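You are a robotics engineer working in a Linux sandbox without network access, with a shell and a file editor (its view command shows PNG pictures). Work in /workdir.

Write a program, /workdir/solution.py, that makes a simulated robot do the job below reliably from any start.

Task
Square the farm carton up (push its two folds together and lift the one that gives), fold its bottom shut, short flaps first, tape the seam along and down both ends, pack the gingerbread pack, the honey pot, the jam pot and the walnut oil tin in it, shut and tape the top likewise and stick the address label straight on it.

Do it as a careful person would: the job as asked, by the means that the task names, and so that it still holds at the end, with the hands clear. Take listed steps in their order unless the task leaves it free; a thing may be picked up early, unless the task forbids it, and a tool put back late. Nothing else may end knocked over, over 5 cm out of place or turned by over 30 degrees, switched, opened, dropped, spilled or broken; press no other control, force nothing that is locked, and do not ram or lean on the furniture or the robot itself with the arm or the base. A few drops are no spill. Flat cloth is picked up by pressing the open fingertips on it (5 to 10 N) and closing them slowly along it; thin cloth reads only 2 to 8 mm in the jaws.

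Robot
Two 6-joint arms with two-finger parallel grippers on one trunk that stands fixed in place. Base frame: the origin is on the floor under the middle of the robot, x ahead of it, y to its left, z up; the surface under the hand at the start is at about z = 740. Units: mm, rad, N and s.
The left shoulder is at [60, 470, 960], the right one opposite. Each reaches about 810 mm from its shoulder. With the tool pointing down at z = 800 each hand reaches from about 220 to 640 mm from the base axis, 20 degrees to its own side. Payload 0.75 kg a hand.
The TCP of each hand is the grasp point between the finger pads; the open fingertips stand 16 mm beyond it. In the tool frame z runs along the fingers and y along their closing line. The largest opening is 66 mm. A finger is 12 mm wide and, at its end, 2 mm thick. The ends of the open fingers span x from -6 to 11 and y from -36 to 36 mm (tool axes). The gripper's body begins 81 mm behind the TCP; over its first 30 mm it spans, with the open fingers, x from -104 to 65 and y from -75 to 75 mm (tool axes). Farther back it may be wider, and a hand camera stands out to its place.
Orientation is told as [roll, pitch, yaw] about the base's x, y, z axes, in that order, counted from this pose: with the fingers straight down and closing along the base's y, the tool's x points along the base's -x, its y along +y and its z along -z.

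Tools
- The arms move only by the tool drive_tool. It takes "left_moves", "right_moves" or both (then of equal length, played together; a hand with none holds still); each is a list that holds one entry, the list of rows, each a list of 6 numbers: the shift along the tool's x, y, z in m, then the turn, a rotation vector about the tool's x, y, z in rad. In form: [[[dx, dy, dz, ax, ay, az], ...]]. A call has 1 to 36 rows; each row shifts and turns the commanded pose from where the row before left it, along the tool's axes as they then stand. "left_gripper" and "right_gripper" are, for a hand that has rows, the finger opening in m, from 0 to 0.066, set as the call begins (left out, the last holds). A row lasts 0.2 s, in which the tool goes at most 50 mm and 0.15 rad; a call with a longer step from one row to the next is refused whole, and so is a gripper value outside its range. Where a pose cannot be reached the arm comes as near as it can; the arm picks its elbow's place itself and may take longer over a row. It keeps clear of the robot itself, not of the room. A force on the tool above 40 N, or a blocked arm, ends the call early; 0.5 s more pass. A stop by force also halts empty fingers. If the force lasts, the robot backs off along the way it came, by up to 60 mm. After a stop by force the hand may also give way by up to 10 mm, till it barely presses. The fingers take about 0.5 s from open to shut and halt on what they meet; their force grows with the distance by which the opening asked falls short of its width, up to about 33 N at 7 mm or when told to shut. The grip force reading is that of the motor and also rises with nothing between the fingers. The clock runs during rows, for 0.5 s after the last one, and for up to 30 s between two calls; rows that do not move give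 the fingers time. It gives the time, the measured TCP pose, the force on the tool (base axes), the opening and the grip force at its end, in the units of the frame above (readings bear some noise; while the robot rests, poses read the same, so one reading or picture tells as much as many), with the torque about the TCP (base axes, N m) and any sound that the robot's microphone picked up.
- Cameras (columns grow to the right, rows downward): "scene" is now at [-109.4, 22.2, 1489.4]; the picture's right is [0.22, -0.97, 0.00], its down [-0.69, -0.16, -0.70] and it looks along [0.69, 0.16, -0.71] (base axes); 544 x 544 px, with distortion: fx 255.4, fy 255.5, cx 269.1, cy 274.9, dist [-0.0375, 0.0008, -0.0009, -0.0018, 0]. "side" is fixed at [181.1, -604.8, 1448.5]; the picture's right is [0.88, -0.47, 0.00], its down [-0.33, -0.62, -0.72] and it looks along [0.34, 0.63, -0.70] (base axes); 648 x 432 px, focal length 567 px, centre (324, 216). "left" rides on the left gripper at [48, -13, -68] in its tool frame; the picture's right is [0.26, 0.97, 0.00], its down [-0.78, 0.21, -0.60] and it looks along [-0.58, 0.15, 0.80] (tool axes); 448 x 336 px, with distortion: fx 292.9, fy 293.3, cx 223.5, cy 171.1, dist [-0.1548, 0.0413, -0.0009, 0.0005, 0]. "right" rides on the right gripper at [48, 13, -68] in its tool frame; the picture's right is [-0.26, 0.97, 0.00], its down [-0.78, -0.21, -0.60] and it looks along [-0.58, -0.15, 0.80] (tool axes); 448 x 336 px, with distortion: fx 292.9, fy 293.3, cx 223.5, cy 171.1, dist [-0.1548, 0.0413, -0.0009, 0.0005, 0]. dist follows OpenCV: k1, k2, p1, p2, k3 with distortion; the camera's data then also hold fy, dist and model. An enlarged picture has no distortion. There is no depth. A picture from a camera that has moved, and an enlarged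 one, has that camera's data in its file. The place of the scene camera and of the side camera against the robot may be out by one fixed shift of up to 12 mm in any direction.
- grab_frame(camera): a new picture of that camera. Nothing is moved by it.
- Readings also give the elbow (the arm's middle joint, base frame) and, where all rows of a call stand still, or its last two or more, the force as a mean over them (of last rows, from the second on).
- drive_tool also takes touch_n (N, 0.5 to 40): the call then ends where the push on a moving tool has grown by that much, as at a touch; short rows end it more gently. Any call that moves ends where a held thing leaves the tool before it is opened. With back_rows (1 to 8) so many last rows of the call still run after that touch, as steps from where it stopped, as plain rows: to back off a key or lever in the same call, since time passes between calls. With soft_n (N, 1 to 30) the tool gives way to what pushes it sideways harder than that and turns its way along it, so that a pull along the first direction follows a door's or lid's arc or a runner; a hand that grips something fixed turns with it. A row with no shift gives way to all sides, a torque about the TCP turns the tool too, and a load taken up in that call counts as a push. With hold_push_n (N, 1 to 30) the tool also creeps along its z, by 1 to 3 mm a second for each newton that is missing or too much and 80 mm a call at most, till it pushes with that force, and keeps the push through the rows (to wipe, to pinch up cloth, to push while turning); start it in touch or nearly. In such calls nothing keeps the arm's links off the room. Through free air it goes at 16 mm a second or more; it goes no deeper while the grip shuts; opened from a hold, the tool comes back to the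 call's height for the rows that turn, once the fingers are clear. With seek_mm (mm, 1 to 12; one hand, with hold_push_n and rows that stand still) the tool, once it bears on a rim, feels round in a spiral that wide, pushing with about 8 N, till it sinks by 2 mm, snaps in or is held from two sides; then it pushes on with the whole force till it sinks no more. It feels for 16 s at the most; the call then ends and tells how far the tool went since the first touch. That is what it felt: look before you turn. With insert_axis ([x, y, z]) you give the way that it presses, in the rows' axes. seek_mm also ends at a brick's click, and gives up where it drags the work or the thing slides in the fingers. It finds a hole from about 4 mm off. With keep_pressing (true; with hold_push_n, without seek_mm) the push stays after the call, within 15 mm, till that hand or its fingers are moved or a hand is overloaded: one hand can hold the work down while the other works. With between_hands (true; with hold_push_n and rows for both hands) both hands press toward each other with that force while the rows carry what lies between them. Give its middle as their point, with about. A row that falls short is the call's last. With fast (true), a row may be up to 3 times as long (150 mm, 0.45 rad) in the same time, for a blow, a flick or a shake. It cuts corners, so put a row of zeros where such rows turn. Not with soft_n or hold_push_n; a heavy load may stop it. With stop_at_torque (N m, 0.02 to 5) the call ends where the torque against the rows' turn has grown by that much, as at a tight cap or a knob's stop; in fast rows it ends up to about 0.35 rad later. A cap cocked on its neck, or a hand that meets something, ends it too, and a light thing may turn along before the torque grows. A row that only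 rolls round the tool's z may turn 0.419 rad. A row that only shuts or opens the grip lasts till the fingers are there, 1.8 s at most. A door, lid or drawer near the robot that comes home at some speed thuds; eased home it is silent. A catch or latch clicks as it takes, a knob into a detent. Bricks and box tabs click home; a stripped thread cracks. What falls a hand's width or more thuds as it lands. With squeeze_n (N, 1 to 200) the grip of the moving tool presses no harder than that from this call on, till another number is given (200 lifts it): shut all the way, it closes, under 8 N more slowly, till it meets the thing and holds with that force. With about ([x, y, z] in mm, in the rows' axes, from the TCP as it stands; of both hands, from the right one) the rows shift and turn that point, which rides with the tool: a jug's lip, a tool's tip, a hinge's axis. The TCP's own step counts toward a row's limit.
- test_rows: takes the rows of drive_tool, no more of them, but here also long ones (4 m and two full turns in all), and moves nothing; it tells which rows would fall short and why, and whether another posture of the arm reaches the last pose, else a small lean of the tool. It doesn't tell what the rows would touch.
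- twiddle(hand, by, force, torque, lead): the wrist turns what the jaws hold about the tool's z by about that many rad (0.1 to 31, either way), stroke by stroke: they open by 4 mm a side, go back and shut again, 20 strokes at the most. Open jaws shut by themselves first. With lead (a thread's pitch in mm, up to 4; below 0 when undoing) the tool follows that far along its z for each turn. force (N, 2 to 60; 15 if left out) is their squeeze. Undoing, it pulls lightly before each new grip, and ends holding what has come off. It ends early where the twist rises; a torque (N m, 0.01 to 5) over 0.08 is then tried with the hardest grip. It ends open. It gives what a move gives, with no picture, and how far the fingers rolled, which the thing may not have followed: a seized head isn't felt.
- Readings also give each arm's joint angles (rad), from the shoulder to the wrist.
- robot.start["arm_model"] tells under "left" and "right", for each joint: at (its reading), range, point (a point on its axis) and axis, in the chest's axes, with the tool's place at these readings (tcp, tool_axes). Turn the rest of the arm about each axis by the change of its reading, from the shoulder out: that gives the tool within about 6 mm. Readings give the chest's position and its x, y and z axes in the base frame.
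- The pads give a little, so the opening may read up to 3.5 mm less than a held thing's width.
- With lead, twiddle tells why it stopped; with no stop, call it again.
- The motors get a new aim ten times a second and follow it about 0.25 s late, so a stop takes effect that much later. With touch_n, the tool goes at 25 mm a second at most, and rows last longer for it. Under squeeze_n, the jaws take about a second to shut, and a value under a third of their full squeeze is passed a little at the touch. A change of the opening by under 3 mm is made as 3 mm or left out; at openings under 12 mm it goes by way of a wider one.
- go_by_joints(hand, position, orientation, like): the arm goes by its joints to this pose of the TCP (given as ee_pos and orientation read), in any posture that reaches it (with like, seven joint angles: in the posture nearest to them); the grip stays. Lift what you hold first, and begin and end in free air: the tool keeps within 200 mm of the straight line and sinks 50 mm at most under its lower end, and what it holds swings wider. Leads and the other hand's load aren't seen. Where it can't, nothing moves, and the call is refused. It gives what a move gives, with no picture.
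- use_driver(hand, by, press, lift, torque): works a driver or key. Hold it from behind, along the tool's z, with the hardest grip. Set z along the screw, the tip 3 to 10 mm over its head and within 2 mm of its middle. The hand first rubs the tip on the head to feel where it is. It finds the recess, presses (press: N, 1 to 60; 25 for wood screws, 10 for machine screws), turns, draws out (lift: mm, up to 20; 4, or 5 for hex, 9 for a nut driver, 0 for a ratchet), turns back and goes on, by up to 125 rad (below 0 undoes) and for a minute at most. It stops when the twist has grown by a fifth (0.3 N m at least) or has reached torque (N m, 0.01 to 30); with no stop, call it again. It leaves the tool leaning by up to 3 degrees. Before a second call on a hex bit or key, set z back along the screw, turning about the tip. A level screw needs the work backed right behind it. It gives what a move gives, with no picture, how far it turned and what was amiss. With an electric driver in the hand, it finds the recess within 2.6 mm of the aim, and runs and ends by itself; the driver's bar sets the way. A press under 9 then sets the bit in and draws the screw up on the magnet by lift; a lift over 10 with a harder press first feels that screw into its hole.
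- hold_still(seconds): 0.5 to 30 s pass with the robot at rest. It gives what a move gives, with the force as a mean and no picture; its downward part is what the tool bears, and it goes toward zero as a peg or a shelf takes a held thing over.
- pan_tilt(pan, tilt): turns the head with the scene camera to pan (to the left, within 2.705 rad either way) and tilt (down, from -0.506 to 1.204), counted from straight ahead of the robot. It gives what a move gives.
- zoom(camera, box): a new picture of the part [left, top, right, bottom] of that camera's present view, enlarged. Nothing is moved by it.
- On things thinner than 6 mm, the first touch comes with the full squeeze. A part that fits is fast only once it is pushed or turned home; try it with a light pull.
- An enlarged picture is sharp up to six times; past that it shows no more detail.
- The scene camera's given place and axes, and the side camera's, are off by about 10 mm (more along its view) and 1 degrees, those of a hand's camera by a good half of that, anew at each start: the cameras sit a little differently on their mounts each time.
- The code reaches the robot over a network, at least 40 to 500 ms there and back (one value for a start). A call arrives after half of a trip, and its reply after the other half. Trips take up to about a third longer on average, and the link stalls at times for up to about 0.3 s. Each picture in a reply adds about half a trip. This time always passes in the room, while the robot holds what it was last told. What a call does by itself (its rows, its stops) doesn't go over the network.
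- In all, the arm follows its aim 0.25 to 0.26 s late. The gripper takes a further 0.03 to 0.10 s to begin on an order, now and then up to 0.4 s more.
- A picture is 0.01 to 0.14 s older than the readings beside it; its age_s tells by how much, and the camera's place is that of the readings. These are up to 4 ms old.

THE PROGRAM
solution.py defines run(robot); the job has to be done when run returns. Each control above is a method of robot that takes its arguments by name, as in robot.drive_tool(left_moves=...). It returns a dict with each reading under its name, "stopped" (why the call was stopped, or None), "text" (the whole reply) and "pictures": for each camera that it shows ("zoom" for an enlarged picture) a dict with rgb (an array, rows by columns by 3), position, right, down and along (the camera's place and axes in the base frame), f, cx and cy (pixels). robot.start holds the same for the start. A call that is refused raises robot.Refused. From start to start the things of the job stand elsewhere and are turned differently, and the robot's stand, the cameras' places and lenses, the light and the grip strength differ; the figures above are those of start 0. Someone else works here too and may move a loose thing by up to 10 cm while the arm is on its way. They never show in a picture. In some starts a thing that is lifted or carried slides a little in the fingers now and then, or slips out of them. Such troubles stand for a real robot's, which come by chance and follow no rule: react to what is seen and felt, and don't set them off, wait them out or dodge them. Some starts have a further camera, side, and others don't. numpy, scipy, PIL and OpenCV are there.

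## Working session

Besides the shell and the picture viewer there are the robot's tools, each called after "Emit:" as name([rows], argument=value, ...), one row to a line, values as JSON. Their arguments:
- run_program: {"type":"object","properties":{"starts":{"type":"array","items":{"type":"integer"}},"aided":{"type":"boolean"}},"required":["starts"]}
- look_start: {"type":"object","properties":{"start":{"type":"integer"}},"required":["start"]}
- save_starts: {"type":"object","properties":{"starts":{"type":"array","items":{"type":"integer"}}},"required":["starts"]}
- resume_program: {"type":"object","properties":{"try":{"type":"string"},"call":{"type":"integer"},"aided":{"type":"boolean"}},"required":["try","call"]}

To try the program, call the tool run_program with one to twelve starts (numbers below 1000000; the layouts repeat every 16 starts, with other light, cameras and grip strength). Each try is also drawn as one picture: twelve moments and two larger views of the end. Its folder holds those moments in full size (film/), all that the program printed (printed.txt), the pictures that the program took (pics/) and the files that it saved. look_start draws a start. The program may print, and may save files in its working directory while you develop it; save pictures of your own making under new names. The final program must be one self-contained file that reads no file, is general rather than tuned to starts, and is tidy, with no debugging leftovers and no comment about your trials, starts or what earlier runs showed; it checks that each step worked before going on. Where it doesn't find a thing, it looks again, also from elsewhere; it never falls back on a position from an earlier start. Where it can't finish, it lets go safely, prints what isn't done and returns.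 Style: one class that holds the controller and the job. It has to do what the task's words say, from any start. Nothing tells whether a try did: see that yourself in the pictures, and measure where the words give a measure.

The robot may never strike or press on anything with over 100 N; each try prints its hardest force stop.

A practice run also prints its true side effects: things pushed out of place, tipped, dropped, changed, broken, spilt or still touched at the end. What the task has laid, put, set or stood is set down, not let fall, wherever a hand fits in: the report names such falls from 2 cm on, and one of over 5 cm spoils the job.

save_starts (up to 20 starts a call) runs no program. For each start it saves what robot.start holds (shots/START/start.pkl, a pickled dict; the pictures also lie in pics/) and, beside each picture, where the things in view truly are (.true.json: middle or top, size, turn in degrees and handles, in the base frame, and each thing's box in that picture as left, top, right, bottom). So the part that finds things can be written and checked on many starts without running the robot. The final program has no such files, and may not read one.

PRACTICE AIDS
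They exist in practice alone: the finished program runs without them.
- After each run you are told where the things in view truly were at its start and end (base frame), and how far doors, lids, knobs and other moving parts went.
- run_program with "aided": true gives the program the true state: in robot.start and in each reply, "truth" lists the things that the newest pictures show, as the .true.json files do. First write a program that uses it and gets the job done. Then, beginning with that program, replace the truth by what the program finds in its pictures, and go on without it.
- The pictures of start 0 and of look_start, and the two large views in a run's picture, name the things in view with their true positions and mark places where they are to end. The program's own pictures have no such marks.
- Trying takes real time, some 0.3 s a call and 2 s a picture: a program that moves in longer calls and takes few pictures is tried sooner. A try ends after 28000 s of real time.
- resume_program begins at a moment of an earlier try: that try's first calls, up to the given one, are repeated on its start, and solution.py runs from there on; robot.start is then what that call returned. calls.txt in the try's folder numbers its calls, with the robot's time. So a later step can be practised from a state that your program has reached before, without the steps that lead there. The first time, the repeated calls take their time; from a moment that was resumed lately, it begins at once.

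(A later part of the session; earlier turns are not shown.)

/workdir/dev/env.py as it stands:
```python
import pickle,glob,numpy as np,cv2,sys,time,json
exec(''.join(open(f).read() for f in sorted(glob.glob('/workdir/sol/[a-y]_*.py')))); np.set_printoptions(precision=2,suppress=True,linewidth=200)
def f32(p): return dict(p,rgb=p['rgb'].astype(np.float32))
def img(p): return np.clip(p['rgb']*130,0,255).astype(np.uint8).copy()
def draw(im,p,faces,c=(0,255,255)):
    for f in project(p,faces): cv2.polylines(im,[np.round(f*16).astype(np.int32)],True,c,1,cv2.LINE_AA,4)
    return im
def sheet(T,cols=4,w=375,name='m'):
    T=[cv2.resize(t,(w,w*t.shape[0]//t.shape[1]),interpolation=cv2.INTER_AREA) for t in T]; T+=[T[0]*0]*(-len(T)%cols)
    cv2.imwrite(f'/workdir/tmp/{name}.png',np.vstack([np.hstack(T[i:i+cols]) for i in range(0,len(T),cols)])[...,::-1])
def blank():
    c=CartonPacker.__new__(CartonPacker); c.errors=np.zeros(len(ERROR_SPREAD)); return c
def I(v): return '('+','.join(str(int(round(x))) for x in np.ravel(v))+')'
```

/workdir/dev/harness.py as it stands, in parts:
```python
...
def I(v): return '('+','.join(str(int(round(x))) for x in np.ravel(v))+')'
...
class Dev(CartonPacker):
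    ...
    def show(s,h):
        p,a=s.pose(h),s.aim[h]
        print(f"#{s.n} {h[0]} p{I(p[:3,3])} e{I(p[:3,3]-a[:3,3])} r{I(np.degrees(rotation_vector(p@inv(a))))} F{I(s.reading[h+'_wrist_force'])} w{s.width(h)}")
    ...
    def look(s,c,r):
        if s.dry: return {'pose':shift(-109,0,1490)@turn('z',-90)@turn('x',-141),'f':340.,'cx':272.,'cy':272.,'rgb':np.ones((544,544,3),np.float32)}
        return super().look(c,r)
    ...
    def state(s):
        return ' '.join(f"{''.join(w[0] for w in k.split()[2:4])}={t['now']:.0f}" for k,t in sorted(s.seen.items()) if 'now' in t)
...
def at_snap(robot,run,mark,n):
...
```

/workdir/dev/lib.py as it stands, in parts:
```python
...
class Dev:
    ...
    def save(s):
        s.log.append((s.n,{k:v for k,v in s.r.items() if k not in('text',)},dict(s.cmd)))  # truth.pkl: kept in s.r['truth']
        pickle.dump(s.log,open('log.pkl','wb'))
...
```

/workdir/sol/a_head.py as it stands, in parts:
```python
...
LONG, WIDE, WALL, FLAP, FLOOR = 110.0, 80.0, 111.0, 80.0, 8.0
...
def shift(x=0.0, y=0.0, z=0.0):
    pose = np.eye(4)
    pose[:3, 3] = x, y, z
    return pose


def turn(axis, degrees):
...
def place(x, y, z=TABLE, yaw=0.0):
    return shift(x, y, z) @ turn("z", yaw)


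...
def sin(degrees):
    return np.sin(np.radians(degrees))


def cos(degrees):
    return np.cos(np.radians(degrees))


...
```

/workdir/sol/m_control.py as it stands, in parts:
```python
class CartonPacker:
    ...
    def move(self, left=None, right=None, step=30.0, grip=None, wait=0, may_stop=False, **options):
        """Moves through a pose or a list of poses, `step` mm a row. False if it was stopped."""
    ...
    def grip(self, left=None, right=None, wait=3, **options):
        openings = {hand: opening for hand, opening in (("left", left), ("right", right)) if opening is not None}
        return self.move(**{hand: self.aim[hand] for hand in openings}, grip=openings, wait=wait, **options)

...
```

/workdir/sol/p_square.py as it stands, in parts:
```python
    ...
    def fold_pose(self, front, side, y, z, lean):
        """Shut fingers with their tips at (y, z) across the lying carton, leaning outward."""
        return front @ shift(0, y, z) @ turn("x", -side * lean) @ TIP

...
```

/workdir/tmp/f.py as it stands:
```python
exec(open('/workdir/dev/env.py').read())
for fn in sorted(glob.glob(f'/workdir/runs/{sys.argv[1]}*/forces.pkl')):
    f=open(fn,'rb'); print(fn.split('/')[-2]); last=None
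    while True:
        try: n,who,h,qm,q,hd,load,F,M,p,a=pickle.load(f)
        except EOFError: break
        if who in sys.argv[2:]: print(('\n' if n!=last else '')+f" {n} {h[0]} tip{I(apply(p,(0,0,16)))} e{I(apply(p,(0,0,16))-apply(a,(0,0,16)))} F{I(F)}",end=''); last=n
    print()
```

```bash
cd /workdir; cat sol/p_square.py | sed -n 1,150p
```

```text
    # ---------------------------------------------------------------- squaring up

    def fold_pose(self, front, side, y, z, lean):
        """Shut fingers with their tips at (y, z) across the lying carton, leaning outward."""
        return front @ shift(0, y, z) @ turn("x", -side * lean) @ TIP

    def pry_open(self, front, height):
        """Pushes the two folds together and lifts the right one; False if the carton stays flat.

        The push has a lever of a few millimetres only, and only if the right fingertips bear on the
        crease itself, `height` over the table.
        """
        def left(y, z):
            return self.fold_pose(front, 1, y, z, 43)

        def right(y, z, lean=32):
            return self.fold_pose(front, -1, y, z, lean)

        def tip(hand):
            return apply(inv(front) @ self.pose(hand), (0, 0, 16))

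        self.swing("left", left(122, 130), USUAL_POSTURE)
        self.swing("right", right(-288, 130), USUAL_POSTURE)
        self.move(left(115, 22), right(-282, 22), grip={"left": 0, "right": 0}, step=25)
        if not self.lies_still("flat carton"):
            raise Stopped("the flat carton has been moved")
        self.touch_down(7, left=left(115, 0), right=right(-282, 0))
        z = level = tip("right")[2] + height
        for y in range(-282, -265, 4):
            self.move(right=right(y, z), step=4)
            z += 0.8 * np.clip(level - tip("right")[2], -2, 2)
        self.move(right=right(-261, z), step=3, wait=1)
        for y in range(-258, -213, 4):
            self.move(right=right(y, z + 20), step=4, wait=1)
            if max(self.force(hand) for hand in SIDE) > 29 or tip("right")[1] > -250:
                break
        span = np.linalg.norm(tip("left") - tip("right"))
        if span > 372:
            self.move(right=[right(y + 2, z + 38), right(-240, 60), right(-234, 84)], step=5, wait=1)
            if np.linalg.norm(tip("left") - tip("right")) < span - 8 and self.force("right") > 4:
                return True
        self.move(right=[shift(y=-9) @ self.aim["right"], right(-258, 25), right(-262, 6, 5), right(-284, 6, 5)], step=5)
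        self.move(left(132, 60), right(-288, 60, 5), step=15)
        self.park(*SIDE)
        return False

    def overfold(self, front):
        """Raises the right fold till the carton is square, then folds it past square and back."""
        def right(angle, inward):
            radius = 2 * WIDE - inward
            return self.fold_pose(front, -1, -LONG - radius * cos(angle), 3 + radius * sin(angle), 25)

        def left(angle):
            return self.fold_pose(front, 1, 221 * cos(angle) - LONG, 6 + 221 * sin(angle), min(60, 43 + 0.5 * angle))

        self.move(right=[right(*at) for at in ((45, 6), (55, 4), (65, 2), (75, 0), (84, 0))], step=8)
        self.move(left=[left(angle) for angle in range(4, 48, 6)], step=7, wait=1)
        self.move(left=[left(angle) for angle in range(40, 9, -6)], step=7)
        self.move(left=shift(y=2, z=-38) @ self.aim["left"], right=shift(y=22) @ self.aim["right"], step=5)
        self.move(right=[shift(y=-4, z=8) @ self.aim["right"], shift(y=-30, z=60) @ self.aim["right"]], step=5)
        self.move(left=[shift(y=10, z=12) @ self.aim["left"], shift(y=20, z=70) @ self.aim["left"],
                        shift(y=70, z=200) @ self.aim["left"]], step=20)

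    def landing(self, spot, half):
        """Where the carton's edge is to come down: nearer if something is in the way, as far as table is seen."""
        covered = lattice(0, 2 * (LONG + WIDE - half) + 26, -half - 12, half + 12, 17, 77)
        edge = place(LANDING, spot[1, 3], TABLE - 7)
        while gap(apply(edge, covered), self.obstacles(*GOODS)) < 0 and edge[0, 3] > 240:
            picture = self.look((250, spot[1, 3], TABLE), 160)
            strip = project(picture, apply(edge, lattice(max(-45, 228 - edge[0, 3]), -10, -half, half, 7, 7, 5)))
            if np.mean(sample(np.float32(coloured(picture, "grey")), strip)) < 0.9:
                break
            edge = shift(-12) @ edge
        return edge

    def stand_up(self, before, middle, half, corner, spot, height, pitch=52.0):
        """Pinches the two upright flaps of the lying carton, `half` from `middle`, and stands it at `spot`.

        The hands come in by way of `before`. The far lower edge lies `corner` behind and below the pinch.
        The wrists can't turn the whole way; the table rights the carton in the fingers as it is set down.
        """
        def pinch(pose, side, back=0.0):
            return pose @ shift(y=side * half) @ turn("y", -pitch) @ DOWN @ shift(z=-back)

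        edge = self.landing(spot, half)
        for hand, side in SIDE.items():
            self.swing(hand, shift(0, side * 60, 110) @ pinch(before, side, 70), (0.9, -0.5, 2.3, 0, 0.6, 0.9))
        self.both(lambda s: [shift(z=z) @ pinch(before, s, 70) for z in (90, 0)], grip={"left": 66, "right": 66}, step=25)
        self.both(lambda s: pinch(middle, s), step=14)
        self.grip(left=0, right=0)
        most, way = pitch + 22, []
        landed = edge @ turn("y", most) @ shift(-corner[0], 0, corner[1]) @ turn("y", -most)
        for angle in np.linspace(0, most, 8):
            height_over = corner[0] * sin(angle) + corner[1] * cos(angle) + 20 - angle / 7
            way.append(at_height(blend(middle, landed, (angle / most) ** 3), TABLE + height_over) @ turn("y", angle))
        self.both(lambda s: [pinch(pose, s) for pose in way], step=14)
        way = [edge @ turn("y", angle) @ shift(-corner[0], 0, corner[1]) @ turn("y", held - angle)
               for angle, held in np.linspace((most, most), (92, pitch - 8), 5)]
        self.both(lambda s: pinch(way[0], s), step=7)
        self.both(lambda s: [pinch(pose, s) for pose in way], step=7, grip={"left": 0, "right": 0}, squeeze_n=5)
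        self.grip(left=0, right=0, squeeze_n=200)
        way = [shift(z=18) @ way[-1]] + [spot @ shift(z=corner[0] + z) @ turn("y", pitch - 8) for z in (12, 4, -3)]
        self.both(lambda s: [pinch(pose, s) for pose in way], step=12)
        self.grip(left=50, right=50)
        self.both(lambda s: spot @ shift(5, s * half, height + 44) @ DOWN, step=15)
        self.both(lambda s: spot @ shift(-25, s * (half + 45), height + 95) @ DOWN, step=20)

    def stand_bottom_up(self):
        """Stands the squared tube on its top flaps."""
        front, angle = self.carton.pose, self.carton.corner
        up = 103 / sin(angle)
        middle = front @ shift(-119, -up * cos(angle), 106)
        self.stand_up(middle @ shift(y=-(125 - up) * cos(angle)), middle, LONG, (255, up + 2),
                      FOLD_SPOT @ turn("z", 90) @ shift(up - WIDE), 2 * FLAP + WALL, 44)

    def square_up(self):
        self.note_backdrop()
        for height in (8.8, 9.6, 8) * 4:
            try:
                flat, along = self.make_room()
                self.note_backdrop()
                if not self.pry_open(flat @ shift(along, 81), height):
                    continue
                self.overfold(flat @ shift(along, 81))
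            except Stopped:
                self.back_off()
            self.park(*SIDE)
            self.carton = Carton("on its side", self.things["flat carton"] @ shift(y=81), 72, OPEN, 0)
            with suppress(Failed):
                self.see_carton(self.carton._replace(corner=4))
                if self.carton.corner > 50:
                    return
        raise Failed("the flat carton doesn't give")

    # ---------------------------------------------------------------- the bottom

    def short_flap_tip(self, rim, side, x, pitch, y, z, lean):
        """Shut fingers at a short flap; `rim` lies in the middle of the opening, the seam along its y."""
        return rim @ shift(x, side * y, z) @ turn("y", pitch) @ turn("x", -side * lean) @ TIP

    def come_to_rim(self):
        """Brings both hands over the standing tube, and gives the middle of its opening."""
        for hand, side in SIDE.items():
            self.swing(hand, place(300, side * 200, 1100) @ DOWN, USUAL_POSTURE)
        return self.carton.pose @ turn("z", 90) @ shift(z=188)

    def crease_short_flap(self, hand):
        """Folds one short flap in while the other hand holds the near long flap.
```

```bash
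cd /workdir; cat runs/141_start49/printed.txt | cut -c1-250 | head -20; ls runs/141_start49/film runs/141_start49/pics | head -60; python3 tmp/f.py 141_start49 overfold | cut -c1-170 | head -12;  python3 tmp/f.py 141_start5[0-3] overfold | cut -c1-170 | head -50; sed -n 145,160p runs/141_start49/calls.txt
```

```text
== cal 60   jump 78 gingerbread pack (300,355,45) (281,347,41)
  pry 119 149 (387,-57,5) 8.8 True (9)
   159 s side (397,-56,5) 72 (0,0,0,0) 0.000 (62,389) 
FAILED Failed squared the flat carton can't be found ['square_up', 'make_room', 'find', 'find']
#187 l p(330,472,1131) e(0,2,1) r(0,-1,0) F(6,0,3) w66.0
#187 r p(331,-470,1131) e(1,0,1) r(0,0,0) F(8,0,7) w66.0
     bb=0 bt=0 bw=101 fb=1 ft=1 lb=0 lt=0 lw=79 rb=0 rt=-0 rw=79 ('(361,-372,781)', -82.0, 20)
runs/141_start49/film:
00_0s.png
01_17s.png
02_34s.png
03_55s.png
04_70s.png
05_87s.png
06_98s.png
07_116s.png
08_137s.png
09_162s.png
10_200s.png
11_220s.png

runs/141_start49/pics:
000_left.json
000_left.png
000_right.json
000_right.png
000_scene.json
000_scene.png
000_side.json
000_side.png
004_scene.json
004_scene.png
005_zoom.json
005_zoom.png
008_zoom.json
008_zoom.png
010_zoom.json
010_zoom.png
013_zoom.json
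013_zoom.png
015_zoom.json
015_zoom.png
018_zoom.json
018_zoom.png
020_zoom.json
020_zoom.png
022_zoom.json
022_zoom.png
025_zoom.json
025_zoom.png
027_zoom.json
027_zoom.png
029_zoom.json
029_zoom.png
033_zoom.json
033_zoom.png
035_zoom.json
035_zoom.png
038_zoom.json
038_zoom.png
040_zoom.json
040_zoom.png
042_zoom.json
042_zoom.png
045_zoom.json
045_zoom.png
047_zoom.json
141_start49

 150 r tip(401,-187,904) e(3,-4,2) F(-7,-7,1)
 151 l tip(393,-2,896) e(10,11,-9) F(-2,17,-7)
 152 l tip(380,50,784) e(2,-1,0) F(-5,6,4)
 153 l tip(380,51,748) e(1,-2,1) F(-6,4,5) 153 r tip(397,-163,901) e(0,-2,-1) F(-8,-8,-1)
 154 r tip(399,-192,960) e(1,-1,-2) F(-1,1,-8)
 155 l tip(379,125,946) e(1,2,0) F(0,-1,-6)
141_start50

 171 r tip(407,-140,906) e(3,-1,4) F(-8,-7,0)
 172 l tip(388,31,903) e(-1,0,-2) F(0,2,-6)
 173 l tip(386,97,783) e(2,3,-2) F(-6,6,4)
 174 l tip(384,98,745) e(1,2,-1) F(-5,3,4) 174 r tip(403,-118,905) e(-1,-1,3) F(-7,-6,2)
 175 r tip(404,-148,961) e(1,-1,-1) F(0,0,-6)
 176 l tip(383,169,946) e(0,2,0) F(-1,-1,-5)
141_start51

 211 r tip(326,-125,903) e(1,-2,1) F(-2,-5,4)
 212 l tip(311,49,903) e(0,2,-2) F(0,3,-6)
 213 l tip(308,113,783) e(2,2,-2) F(-7,9,4)
 214 l tip(306,114,745) e(0,1,-1) F(-6,5,6) 214 r tip(324,-101,904) e(-1,0,2) F(-6,-8,1)
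 215 r tip(325,-131,960) e(0,0,-2) F(0,1,-6)
 216 l tip(304,182,946) e(-2,-1,-1) F(-2,-1,-6)
141_start52

 205 r tip(350,-125,903) e(1,-1,0) F(-3,-7,4)
 206 l tip(348,47,903) e(0,1,-2) F(1,4,-6)
 207 l tip(349,114,782) e(2,4,-2) F(-6,10,5)
 208 l tip(349,112,746) e(1,-1,0) F(-5,6,4) 208 r tip(349,-102,904) e(0,0,2) F(-7,-7,2)
 209 r tip(351,-134,963) e(2,-2,1) F(-1,1,-6)
 210 l tip(347,182,946) e(-1,-1,0) F(0,-1,-6)
141_start53

 144 r tip(394,-159,904) e(2,-3,2) F(-6,-8,1)
 145 l tip(407,15,901) e(1,2,-4) F(-1,3,-7)
 146 l tip(414,81,784) e(2,3,0) F(-9,8,4)
 147 l tip(414,81,747) e(2,1,0) F(-7,6,5) 147 r tip(392,-134,904) e(0,0,2) F(-6,-7,2)
 148 r tip(393,-165,963) e(1,-1,1) F(0,2,-5)
 149 l tip(414,149,945) e(2,0,-2) F(-1,0,-7)
145 159.2 s drive_tool
146 160.2 s drive_tool
147 161.2 s drive_tool
148 162.1 s drive_tool
149 165.5 s drive_tool
150 170.3 s drive_tool
151 177.4 s drive_tool
152 182.8 s drive_tool
153 185.0 s drive_tool
154 188.4 s drive_tool
155 191.1 s drive_tool
156 193.1 s go_by_joints
157 194.6 s go_by_joints
158 194.6 s zoom
159 195.0 s zoom
160 200.3 s zoom
```

```bash
cd /workdir; python3 - <<'E'
from PIL import Image
import glob
fs=sorted(glob.glob('runs/141_start49/film/*'))[8:12]+sorted(glob.glob('runs/141_start49/pics/15[0-9]*.png'))[:2]
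print(fs)
ims=[Image.open(f).convert('RGB') for f in fs]
print([i.size for i in ims])
W=Image.new('RGB',(1500,900))
for k,i in enumerate(ims):
    i.thumbnail((500,450)); W.paste(i,((k%3)*500,(k//3)*450))
W.save('tmp/m.png')
E
```

```text
['runs/141_start49/film/08_137s.png', 'runs/141_start49/film/09_162s.png', 'runs/141_start49/film/10_200s.png', 'runs/141_start49/film/11_220s.png']
[(640, 400), (640, 400), (640, 400), (640, 400)]
```

View /workdir/tmp/m.png

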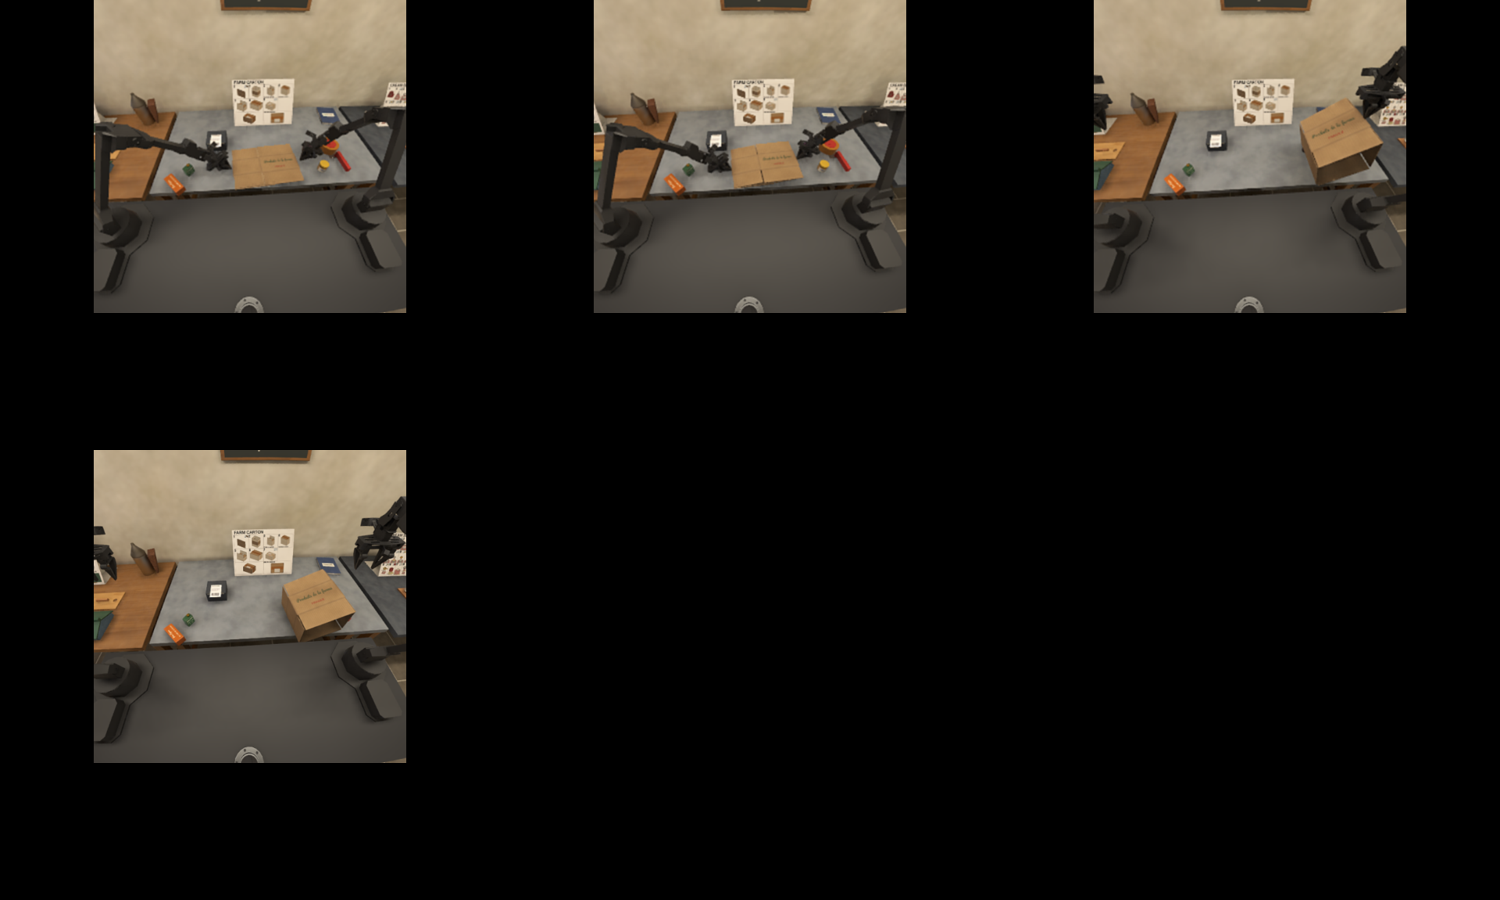

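```bash
cd /workdir; sed -n 120,200p dev/harness.py; cat tmp/exp_batch.py; cat dev/b; cat tmp/z.py
```

```text
    def see_gun(s,count=4,**k):
        g=h=s.gun_grip
        if s.dry: return g
        try: h=super().see_gun(count,**k); return h
        finally:
            s.snap('gun',(g,h)); who=traceback.extract_stack()[-2]
            if 'roller =' in who.line: print(' R',I((inv(s.upper_face())@s.pose('right')@inv(h))[:3,3]),end='',sep='')
            elif s.verbose or distance(g,h)>16 or np.degrees(np.linalg.norm(rotation_vector(inv(GUN_GRIP)@h)))>14: print(' g',s.n,I(h[::2,3]),I(np.degrees(rotation_vector(inv(GUN_GRIP)@h))[1:]),end='',sep='')

    def trace(s,fn,*a,after=None,**k):
        mv=s.move; v=s.verbose; s.verbose=2
        def move(*a,**k):
            r=mv(*a,**k); (after or (lambda k:s.peek()))(k); return r
        s.move=move
        try: return fn(*a,**k)
        finally: del s.move; s.verbose=v
    def goods(s,box=None):
        s.pic(); box=np.eye(4) if box is None else box
        print('    ',*[f"{k[:3]}{I(apply(inv(box),s.centre(k)))}y{t['yaw']:.0f}t{t['tilt']}" for k,t in s.seen.items() if k in GOODS])
    def far(s,top):
        p=top@shift(135,-50,25)@turn('z',180)@turn('y',-25)@turn('x',-25)@DOWN; q=(0.5,0.8,1,0.7,1.4,-2.4)
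        s.swing('right',shift(-40,-60,110)@p,q); s.move(right=p); s.pic('right'); s.move(right=shift(-40,-60,110)@p); s.park('right')
    def steps(s,first=None,last=None):
        S=dict(cal=s.begin,squared=s.square_up,folded=s.fold_bottom,taped=lambda:s.seal(s.shut_long_flaps),over=s.turn_over,packed=s.pack_all,taped2=lambda:s.seal(s.shut_top),label=lambda:(s.stick_label(),s.tidy_gun()))
        K=list(S)
        for k in K[K.index(first)+1 if first else 0:K.index(last)+1 if last else None]:
            try: S[k]()
            except Exception as e:
                if s.dry: raise
                print('FAILED',type(e).__name__,k,*getattr(s,'sounds',()),str(e)[:100],[f.name for f in traceback.extract_tb(e.__traceback__)][1:]); [s.show(h) for h in SIDE]; s.peek(); s.look((350,-20,850),260)
                if 'side' in s.robot.start.get('pictures',{}): s.pic('side')
                return
            if k!='cal': s.mark(k)
        s.peek(); s.look((350,-20,850),230)
    def sync(s):
        if s.dry: return s
        s.reading.update(s.robot.start); s.take_measured()
        for h in SIDE: s.sent[h]=s.command_for(h,s.joints[h],s.heading[h])
        return s
def safely(f):
    def run(robot):
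        try: f(robot)
        except Exception as e:
            if robot.__class__.__name__=='Fake': raise
            print('EXC',repr(e)[:150],[(t.name,t.lineno) for t in traceback.extract_tb(e.__traceback__)][1:6])
    return run
def number(robot): return robot.number if robot.__class__.__name__=='Fake' else int(__import__('os').getcwd().split('start')[-1])
def at_snap(robot,run,mark,n):
    import glob
    d=Dev(robot,run,mark); d.verbose=0; d.n=n
    for f in sorted(glob.glob(f'/workdir/runs/{run}/snap_*.pkl')):
        if int(f.split('snap_')[1][:3])>n: break
        tag,p,seen,off,extra,hands,things,e=pickle.load(open(f,'rb')); d.things=things
        if tag=='carton': d.carton=Carton(*extra[1]); d.load['right']=NO_LOAD
        if tag=='gun': d.gun_grip=extra[1]; d.load['right']=GUN_LOAD
    if not d.dry: d.reading.update(robot.start)
    f=open(f'/workdir/runs/{run}/forces.pkl','rb')
    while True:
        try: k,who,h,qm,q,hd,load,F,M,p,a=pickle.load(f)
        except EOFError: break
        if k<=n: d.joints[h]=q; d.aim[h]=a; d.heading[h]=hd; d.sent[h]=d.command_for(h,q,hd)
    return d
def gun_probe(d,top):
    def r(*p,**k):
        d.heard.clear(); d.roll(top,*p,**dict(dict(step=6,wait=1),**k)); h=[x[7:] for x in d.heard]
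        if d.dry: return h
        g=d.gun_grip; F,M=d.reading['right_wrist_force'],d.reading['right_moment']; pic=d.look(apply(d.pose('right')@inv(g),(-110,30,0)),170); g2,m=fit_gun(pic,d.evidence(pic,'red','tape'),d.pose('right'),g); d.snap('probe',(g,g2,top)); t=d.seen.get('red tape gun'); T=inv(top)@d.pose('right')
        print(p[-1],'est',I((T@inv(g))[:3,3]),'seen',I((T@inv(g2))[:3,3]),'rot',I(np.degrees(rotation_vector(g@inv(g2)))),'grip',I(g2[:3,3]),'F',I(F),'M',M[1],'w',d.width('right'),'%.2f'%m,t and I(apply(inv(d.pose('right')@inv(g)),d.centre('red tape gun'))),h); return h
    return r
@safely
def run(robot):
    d=Dev(robot); d.verbose=0; d.steps()
#!/bin/bash
# build solution.py = sol parts + harness + experiment from stdin (or -r: the last one), then dry-run
if [ "$2" != "-r" ]; then cat > /workdir/tmp/exp.py; fi
cat /workdir/sol/[a-y]_*.py /workdir/dev/harness.py /workdir/tmp/exp.py > /workdir/solution.py; python3 /workdir/dev/dry2.py $1
import glob,sys
from PIL import Image
# z.py n cols [width]: sheet of the last n zoom pictures of the last run
D=sorted(glob.glob('/workdir/runs/*'))[-1] if len(sys.argv)<5 else sorted(glob.glob('/workdir/runs/'+sys.argv[4]+'*'))[-1]
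n,c=int(sys.argv[1]),int(sys.argv[2]); w=int(sys.argv[3]) if len(sys.argv)>3 else 1400//c
fs=sorted(glob.glob(D+'/pics/*zoom*.png'),key=lambda f:int(f.split('/')[-1].split('_')[0]))[-n:]
im=Image.new('RGB',(w*c,w*-(-len(fs)//c)))
for i,f in enumerate(fs):
    a=Image.open(f); m=min(a.size); a=a.crop(((a.width-m)//2,(a.height-m)//2,(a.width+m)//2,(a.height+m)//2)); im.paste(a.resize((w,w),Image.LANCZOS),(i%c*w,i//c*w))
im.save('/workdir/tmp/m.png'); print(D,len(fs))
```

```bash
cd /workdir; dev/b 1 <<'E'
@safely
def run(robot):
    d=at_snap(robot,'141_start49','cal',149)
    front=place(387,-57,5); front[2,3]=d.things['flat carton'][2,3]
    def right(angle, inward):
        radius = 2 * WIDE - inward
        return d.fold_pose(front, -1, -LONG - radius * cos(angle), 3 + radius * sin(angle), 25)
    def left(angle):
        return d.fold_pose(front, 1, 221 * cos(angle) - LONG, 6 + 221 * sin(angle), min(60, 43 + 0.5 * angle))
    def z():
        if d.dry: return
        d.look((330,-100,830),200); t=d.seen.get('farm carton'); print(d.state()[-40:],t and (I(t['centre']),t['yaw'],t['tilt'])); d.show('left'); d.show('right')
    print(front[:3,3]); z()
    d.move(right=[right(*at) for at in ((45, 6), (55, 4), (65, 2), (75, 0), (84, 0))], step=8); z()
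    d.move(left=[left(angle) for angle in range(4, 29, 6)], step=7, wait=1); z()
    d.move(left=[left(angle) for angle in range(34, 48, 6)], step=7, wait=1); z()
    d.move(left=[left(angle) for angle in range(40, 9, -6)], step=7); z()
    d.move(left=shift(y=2, z=-38) @ d.aim["left"], right=shift(y=22) @ d.aim["right"], step=5); z()
    d.move(right=[shift(y=-4, z=8) @ d.aim["right"], shift(y=-30, z=60) @ d.aim["right"]], step=5); z()
    d.move(left=[shift(y=10, z=12) @ d.aim["left"], shift(y=20, z=70) @ d.aim["left"], shift(y=70, z=200) @ d.aim["left"]], step=20); z()
E
```

```text
dry ok
```

Emit:
resume_program(try="141_start49", call=149, aided=true)

```text
start 49: the program ran to its end; ended at 193 s after 15 calls; force stops 0; side effects: fp carton right is still touched; fp carton back is still touched; picture: runs/142_start49/film.png
truly, at the start (base frame, mm): farm carton middle [450.0, -90.0, 742.0], turned -90.0 degrees; gingerbread pack middle [327.0, 157.0, 761.0], turned 119.0 degrees; farm carton inside top [400.0, -90.0, 823.0], turned -90.0 degrees; honey pot middle [379.0, -433.0, 769.0], turned -105.0 degrees; jam pot middle [498.0, -404.0, 769.0], turned 65.0 degrees; walnut oil tin middle [377.0, 294.0, 774.0], turned -36.0 degrees; address label middle [548.0, 150.0, 815.0], turned -90.0 degrees; farm carton left bottom flap middle [358.0, -60.0, 748.0], turned to 0.0 degrees (shut 90.0, open 0.0); farm carton left wall middle [450.0, -60.0, 748.0], turned to 2.0 degrees (shut 90.0, open 0.0); farm carton front bottom flap middle [354.0, -90.0, 742.0], turned to 0.0 degrees (shut 90.0, open 0.0); label feeder middle [581.0, 150.0, 777.0], turned -90.0 degrees; farm carton back bottom flap middle [354.0, -250.0, 751.0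], turned to 0.0 degrees (shut 90.0, open 0.0); farm carton left top flap middle [542.0, -60.0, 748.0], turned to 0.0 degrees (shut 90.0, open 0.0); farm carton back wall middle [450.0, -250.0, 751.0], turned to 178.0 degrees (shut 90.0, open 0.0); farm carton front top flap middle [546.0, -90.0, 742.0], turned to 0.0 degrees (shut 90.0, open 0.0); farm carton back top flap middle [546.0, -250.0, 751.0], turned to 0.0 degrees (shut 90.0, open 0.0)
truly, at the end (base frame, mm): farm carton middle [397.0, -98.0, 772.0], turned -91.0 degrees; gingerbread pack middle [296.0, 356.0, 761.0], turned 45.0 degrees; honey pot middle [353.0, -455.0, 769.0], turned -104.0 degrees; jam pot middle [498.0, -404.0, 769.0], turned 65.0 degrees; walnut oil tin middle [377.0, 294.0, 774.0], turned -36.0 degrees; address label middle [548.0, 150.0, 815.0], turned -90.0 degrees; farm carton right wall middle [396.0, -199.0, 885.0], turned to 77.9 degrees (shut 90.0, open 0.0); farm carton back wall middle [397.0, -86.0, 936.0], turned to 102.1 degrees (shut 90.0, open 0.0); farm carton right bottom flap middle [303.0, -198.0, 884.0], turned to 0.0 degrees (shut 90.0, open 0.0); farm carton right top flap middle [488.0, -200.0, 885.0], turned to -0.0 degrees (shut 90.0, open 0.0); farm carton back bottom flap middle [300.0, -85.0, 935.0], turned to 0.0 degrees (shut 90.0, open 0.0); farm carton back top flap middle [493.0, -86.0, 936.0], turned to 0.1 degrees (shut 90.0, open 0.0); farm carton left wall middle [398.0, 16.0, 823.0], turned to 77.9 degrees (shut 90.0, open 0.0); farm carton left bottom flap middle [305.0, 17.0, 823.0], turned to 0.0 degrees (shut 90.0, open 0.0); farm carton left top flap middle [490.0, 15.0, 824.0], turned to 0.0 degrees (shut 90.0, open 0.0); farm carton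 front bottom flap middle [301.0, -97.0, 772.0], turned to 0.2 degrees (shut 90.0, open 0.0)
truly, parts that move: farm carton left bottom flap turns from 90 (shut) to 0 (open) degrees: 0 at the start, 0 to 0 on the way, 0 at the end; farm carton left wall turns from 90 (shut) to 0 (open) degrees: 2 at the start, 2 to 134.9 on the way, 77.9 at the end; farm carton front bottom flap turns from 90 (shut) to 0 (open) degrees: 0 at the start, 0 to 0.2 on the way, 0.2 at the end; farm carton back bottom flap turns from 90 (shut) to 0 (open) degrees: 0 at the start, 0 to 0 on the way, 0 at the end; farm carton left top flap turns from 90 (shut) to 0 (open) degrees: 0 at the start, 0 to 0 on the way, 0 at the end; farm carton back wall turns from 90 (shut) to 0 (open) degrees: 178 at the start, 45.1 to 178 on the way, 102.1 at the end; farm carton front top flap turns from 90 (shut) to 0 (open) degrees: 0 at the start, 0 to 0.5 on the way, 0.5 at the end; farm carton back top flap turns from 90 (shut) to 0 (open) degrees: 0 at the start, 0 to 0.1 on the way, 0.1 at the end
[387. -57. 740.]
=0 bw=148 fb=0 ft=0 lb=0 lt=0 lw=32 rb=0 ('(404,-50,742)', -87.0, 0)
#150 l p(383,69,751) e(6,0,5) r(-1,-1,0) F(-4,11,13) w0.0
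#150 r p(412,-306,839) e(4,-8,2) r(-1,-1,0) F(-1,-8,-5) w0.0
98 fb=0 lb=0 lt=0 lw=82 rb=0 rt=-0 rw=82 ('(396,-54,744)', -91.0, 1)
#152 l p(383,69,751) e(6,0,5) r(-1,-1,0) F(-4,10,12) w0.0
#152 r p(389,-193,919) e(2,-2,2) r(0,0,0) F(-8,-8,0) w0.0
0 bw=83 lb=0 lt=0 lw=97 rb=0 rt=-0 rw=97 ('(395,-96,744)', -90.0, 1)
#154 l p(391,45,854) e(4,3,-4) r(1,0,0) F(2,4,-7) w0.0
#154 r p(389,-192,919) e(2,-1,2) r(-1,0,0) F(-4,-7,1) w0.0
bw=45 lb=0 lt=0 lw=135 rb=0 rt=-0 rw=135 ('(403,-176,790)', -91.0, 10)
#156 l p(399,12,904) e(12,12,-9) r(1,-1,1) F(0,17,-7) w0.0
#156 r p(395,-201,918) e(8,-10,1) r(-1,-1,0) F(-1,-16,2) w0.0
bw=70 lb=0 lt=0 lw=110 rb=0 rt=-0 rw=110 ('(394,-137,750)', -89.0, 4)
#158 l p(389,63,796) e(2,0,1) r(0,0,0) F(-5,5,4) w0.0
#158 r p(388,-190,918) e(1,1,2) r(0,0,1) F(-2,-2,2) w0.0
bw=68 lb=0 lt=0 lw=112 rb=0 rt=-0 rw=112 ('(393,-120,749)', -90.0, 4)
#160 l p(390,64,758) e(3,-1,1) r(0,0,0) F(-6,4,4) w0.0
#160 r p(386,-170,915) e(-1,-1,-1) r(0,0,0) F(-8,-7,-1) w0.0
 bw=102 lb=0 lt=0 lw=78 rb=0 rt=-0 rw=78 ('(396,-97,771)', -91.0, 15)
#162 l p(391,64,758) e(4,-1,1) r(0,0,0) F(-5,3,4) w0.0
#162 r p(388,-199,975) e(1,-1,-2) r(0,0,0) F(0,0,-8) w0.0
 bw=102 lb=0 lt=0 lw=78 rb=0 rt=-0 rw=78 ('(397,-98,772)', -91.0, 16)
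#164 l p(386,137,959) e(-1,3,2) r(0,0,0) F(-2,0,-5) w0.0
#164 r p(389,-200,978) e(2,-1,1) r(-1,0,0) F(1,1,-5) w0.0
```

```bash
cd /workdir; python3 tmp/z.py 8 4 400
```

```text
/workdir/runs/142_start49 8
```

View /workdir/tmp/m.png

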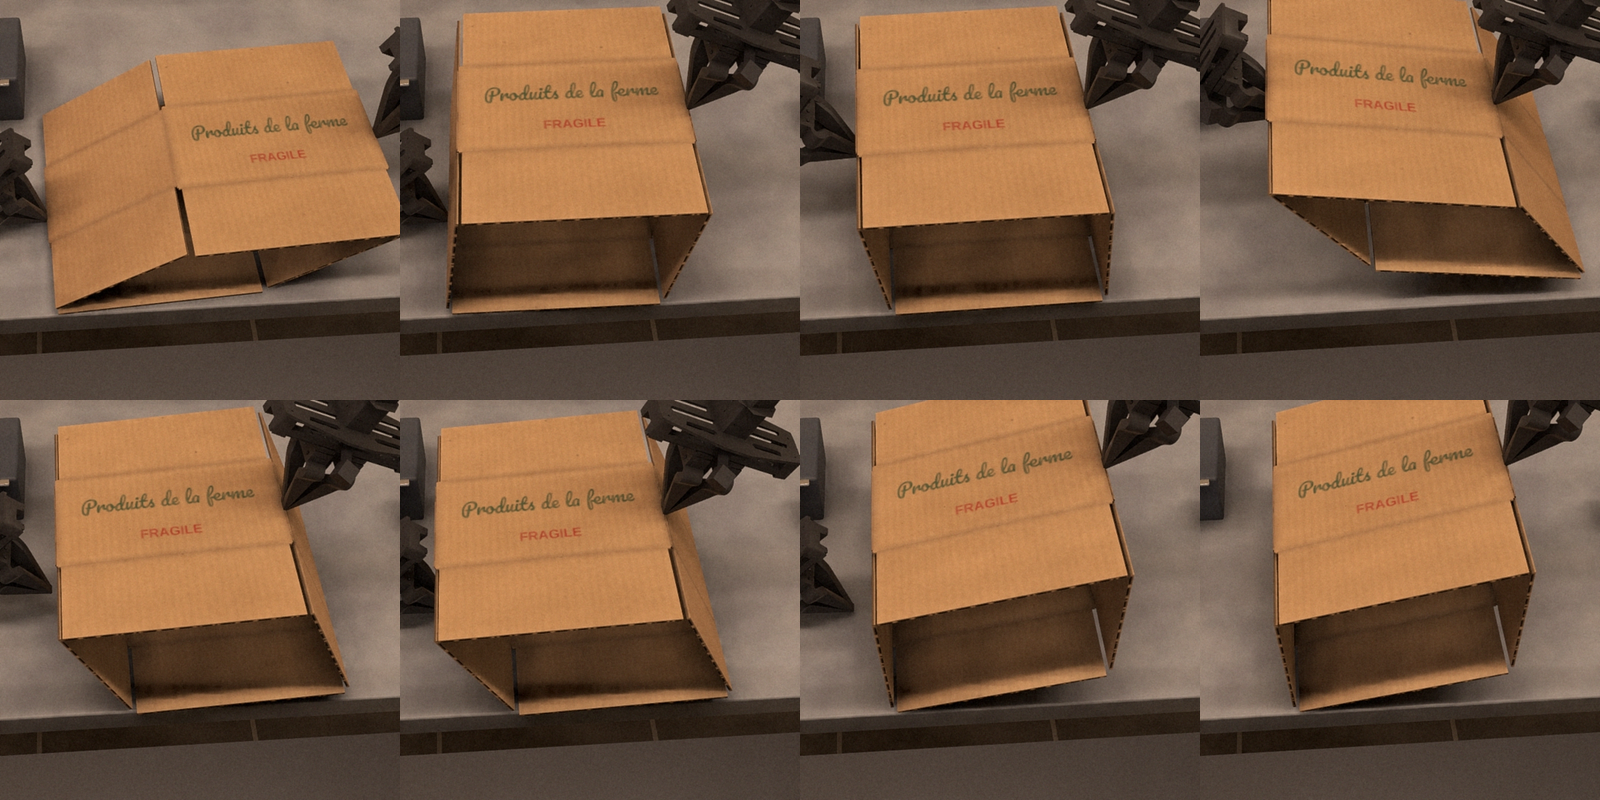

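```bash
cd /workdir; dev/b 1 <<'E'
@safely
def run(robot):
    d=at_snap(robot,'141_start49','cal',149)
    front=place(387,-57,5); front[2,3]=d.things['flat carton'][2,3]
    def right(angle, inward):
        radius = 2 * WIDE - inward
        return d.fold_pose(front, -1, -LONG - radius * cos(angle), 3 + radius * sin(angle), 25)
    def left(angle):
        return d.fold_pose(front, 1, 221 * cos(angle) - LONG, 6 + 221 * sin(angle), min(60, 43 + 0.5 * angle))
    def z():
        if d.dry: return
        d.look((330,-100,830),200); t=d.seen.get('farm carton'); print(d.state()[-40:],t and (I(t['centre']),t['yaw'],t['tilt'])); d.show('left'); d.show('right')
    d.move(right=[right(*at) for at in ((45, 6), (55, 4), (65, 2), (75, 0), (84, 0))], step=8)
    d.move(left=[left(angle) for angle in range(4, 29, 6)], step=7, wait=1)
    for a in range(32,47,4):
        d.move(left=left(a), step=7, wait=1); z()
        if d.reading['left_wrist_force'][1]>9: break
    d.move(left=[left(angle) for angle in np.linspace(a,10,6)], step=7)
    d.move(left=shift(y=2, z=-38) @ d.aim["left"], right=shift(y=22) @ d.aim["right"], step=5); z()
    d.move(right=[shift(y=-4, z=8) @ d.aim["right"], shift(y=-30, z=60) @ d.aim["right"]], step=5); z()
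E
```

```text
dry ok
```

Emit:
resume_program(try="141_start49", call=149, aided=true)

```text
start 49: the program ran to its end; ended at 192 s after 15 calls; force stops 0; side effects: fp carton right is still touched; fp carton back is still touched; picture: runs/143_start49/film.png
truly, at the start (base frame, mm): farm carton middle [450.0, -90.0, 742.0], turned -90.0 degrees; gingerbread pack middle [327.0, 157.0, 761.0], turned 119.0 degrees; farm carton inside top [400.0, -90.0, 823.0], turned -90.0 degrees; honey pot middle [379.0, -433.0, 769.0], turned -105.0 degrees; jam pot middle [498.0, -404.0, 769.0], turned 65.0 degrees; walnut oil tin middle [377.0, 294.0, 774.0], turned -36.0 degrees; address label middle [548.0, 150.0, 815.0], turned -90.0 degrees; farm carton left bottom flap middle [358.0, -60.0, 748.0], turned to 0.0 degrees (shut 90.0, open 0.0); farm carton left wall middle [450.0, -60.0, 748.0], turned to 2.0 degrees (shut 90.0, open 0.0); farm carton front bottom flap middle [354.0, -90.0, 742.0], turned to 0.0 degrees (shut 90.0, open 0.0); label feeder middle [581.0, 150.0, 777.0], turned -90.0 degrees; farm carton back bottom flap middle [354.0, -250.0, 751.0], turned to 0.0 degrees (shut 90.0, open 0.0); farm carton left top flap middle [542.0, -60.0, 748.0], turned to 0.0 degrees (shut 90.0, open 0.0); farm carton back wall middle [450.0, -250.0, 751.0], turned to 178.0 degrees (shut 90.0, open 0.0); farm carton front top flap middle [546.0, -90.0, 742.0], turned to 0.0 degrees (shut 90.0, open 0.0); farm carton back top flap middle [546.0, -250.0, 751.0], turned to 0.0 degrees (shut 90.0, open 0.0)
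truly, at the end (base frame, mm): farm carton middle [393.0, -145.0, 776.0], turned -90.0 degrees; gingerbread pack middle [296.0, 356.0, 761.0], turned 45.0 degrees; farm carton inside top [343.0, -119.0, 854.0], turned -90.0 degrees; honey pot middle [353.0, -455.0, 769.0], turned -104.0 degrees; jam pot middle [498.0, -404.0, 769.0], turned 65.0 degrees; walnut oil tin middle [377.0, 294.0, 774.0], turned -36.0 degrees; address label middle [548.0, 150.0, 815.0], turned -90.0 degrees; farm carton right wall middle [393.0, -221.0, 888.0], turned to 93.0 degrees (shut 90.0, open 0.0); farm carton left wall middle [393.0, -9.0, 817.0], turned to 93.0 degrees (shut 90.0, open 0.0); farm carton back wall middle [393.0, -86.0, 929.0], turned to 87.0 degrees (shut 90.0, open 0.0); farm carton right bottom flap middle [300.0, -221.0, 888.0], turned to 0.0 degrees (shut 90.0, open 0.0); farm carton left bottom flap middle [301.0, -9.0, 818.0], turned to 0.0 degrees (shut 90.0, open 0.0); farm carton left top flap middle [486.0, -10.0, 817.0], turned to 0.0 degrees (shut 90.0, open 0.0); farm carton right top flap middle [485.0, -222.0, 888.0], turned to -0.0 degrees (shut 90.0, open 0.0); farm carton back bottom flap middle [297.0, -85.0, 929.0], turned to 0.1 degrees (shut 90.0, open 0.0); farm carton back top flap middle [490.0, -86.0, 929.0], turned to 0.1 degrees (shut 90.0, open 0.0)
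truly, parts that move: farm carton left bottom flap turns from 90 (shut) to 0 (open) degrees: 0 at the start, 0 to 0 on the way, 0 at the end; farm carton left wall turns from 90 (shut) to 0 (open) degrees: 2 at the start, 2 to 132.1 on the way, 93 at the end; farm carton front bottom flap turns from 90 (shut) to 0 (open) degrees: 0 at the start, 0 to 0.2 on the way, 0.2 at the end; farm carton back bottom flap turns from 90 (shut) to 0 (open) degrees: 0 at the start, 0 to 0.1 on the way, 0.1 at the end; farm carton left top flap turns from 90 (shut) to 0 (open) degrees: 0 at the start, 0 to 0 on the way, 0 at the end; farm carton back wall turns from 90 (shut) to 0 (open) degrees: 178 at the start, 47.9 to 178 on the way, 87 at the end; farm carton front top flap turns from 90 (shut) to 0 (open) degrees: 0 at the start, 0 to 0 on the way, 0 at the end; farm carton back top flap turns from 90 (shut) to 0 (open) degrees: 0 at the start, 0 to 0.1 on the way, 0.1 at the end
bw=74 lb=0 lt=0 lw=106 rb=0 rt=-0 rw=106 ('(395,-118,750)', -90.0, 1)
#153 l p(391,38,865) e(4,4,-7) r(1,0,0) F(0,6,-8) w0.0
#153 r p(389,-193,918) e(2,-2,2) r(-1,0,1) F(-6,-8,2) w0.0
bw=55 lb=0 lt=0 lw=125 rb=0 rt=-0 rw=125 ('(395,-160,773)', -89.0, 2)
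#155 l p(388,29,877) e(1,3,-6) r(1,0,0) F(3,2,-3) w0.0
#155 r p(389,-191,919) e(2,-1,2) r(0,0,1) F(-4,-6,2) w0.0
bw=51 lb=0 lt=0 lw=129 rb=0 rt=-0 rw=129 ('(398,-169,781)', -90.0, 4)
#157 l p(393,23,887) e(6,7,-10) r(1,0,0) F(1,9,-9) w0.0
#157 r p(391,-194,919) e(4,-4,2) r(-1,0,0) F(-4,-10,2) w0.0
bw=48 lb=0 lt=0 lw=132 rb=0 rt=-0 rw=132 ('(402,-173,785)', -90.0, 7)
#159 l p(396,18,897) e(9,12,-11) r(2,0,1) F(0,14,-10) w0.0
#159 r p(395,-199,918) e(8,-8,1) r(-1,-1,0) F(-3,-14,2) w0.0
bw=68 lb=0 lt=0 lw=112 rb=0 rt=-0 rw=112 ('(394,-121,750)', -90.0, 4)
#162 l p(389,66,758) e(2,1,1) r(0,-1,0) F(-6,4,5) w0.0
#162 r p(388,-168,918) e(1,0,1) r(0,0,1) F(-9,-7,-2) w0.0
0 bw=87 lb=0 lt=0 lw=93 rb=0 rt=-0 rw=93 ('(393,-145,776)', -90.0, 18)
#164 l p(390,65,757) e(3,1,0) r(0,0,0) F(-5,3,5) w0.0
#164 r p(387,-199,975) e(0,0,-2) r(-1,0,0) F(-1,1,-7) w0.0
```

```bash
cd /workdir; cp runs/141_start49/forces.pkl /tmp/f49.pkl; dev/b 1 <<'E'
@safely
def run(robot):
    d=at_snap(robot,'141_start49','cal',149)
    front=place(387,-57,5); front[2,3]=d.things['flat carton'][2,3]
    def right(angle, inward):
        radius = 2 * WIDE - inward
        return d.fold_pose(front, -1, -LONG - radius * cos(angle), 3 + radius * sin(angle), 25)
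    def left(angle):
        return d.fold_pose(front, 1, 221 * cos(angle) - LONG, 6 + 221 * sin(angle), min(60, 43 + 0.5 * angle))
    def z(tag):
        if d.dry: return 20
        d.look((330,-100,830),200); t=d.seen.get('farm carton'); print(tag,d.state()[-40:],t and (I(t['centre']),t['yaw'],t['tilt'])); d.show('right'); return t['tilt']
    d.move(right=[right(*at) for at in ((45, 6), (55, 4), (65, 2), (75, 0), (84, 0))], step=8)
    d.move(left=[left(angle) for angle in range(4, 48, 6)], step=7, wait=1)
    d.move(left=[left(angle) for angle in range(40, 9, -6)], step=7)
    d.move(left=shift(y=2, z=-38) @ d.aim["left"], right=shift(y=22) @ d.aim["right"], step=5)
    at=d.aim['right']; up=[shift(y=-4, z=8) @ at, shift(y=-30, z=60) @ at]
    d.grip(right=16); z('opened')
    d.move(right=up, step=5)
    if z('a')<5: return
    d.move(right=at,step=6,grip={'right':0})
    d.move(right=at@turn('z',35),step=6); z('twisted')
    d.move(right=[u@turn('z',35) for u in up], step=5)
    if z('b')<5: return
E
```

```text
dry ok
```

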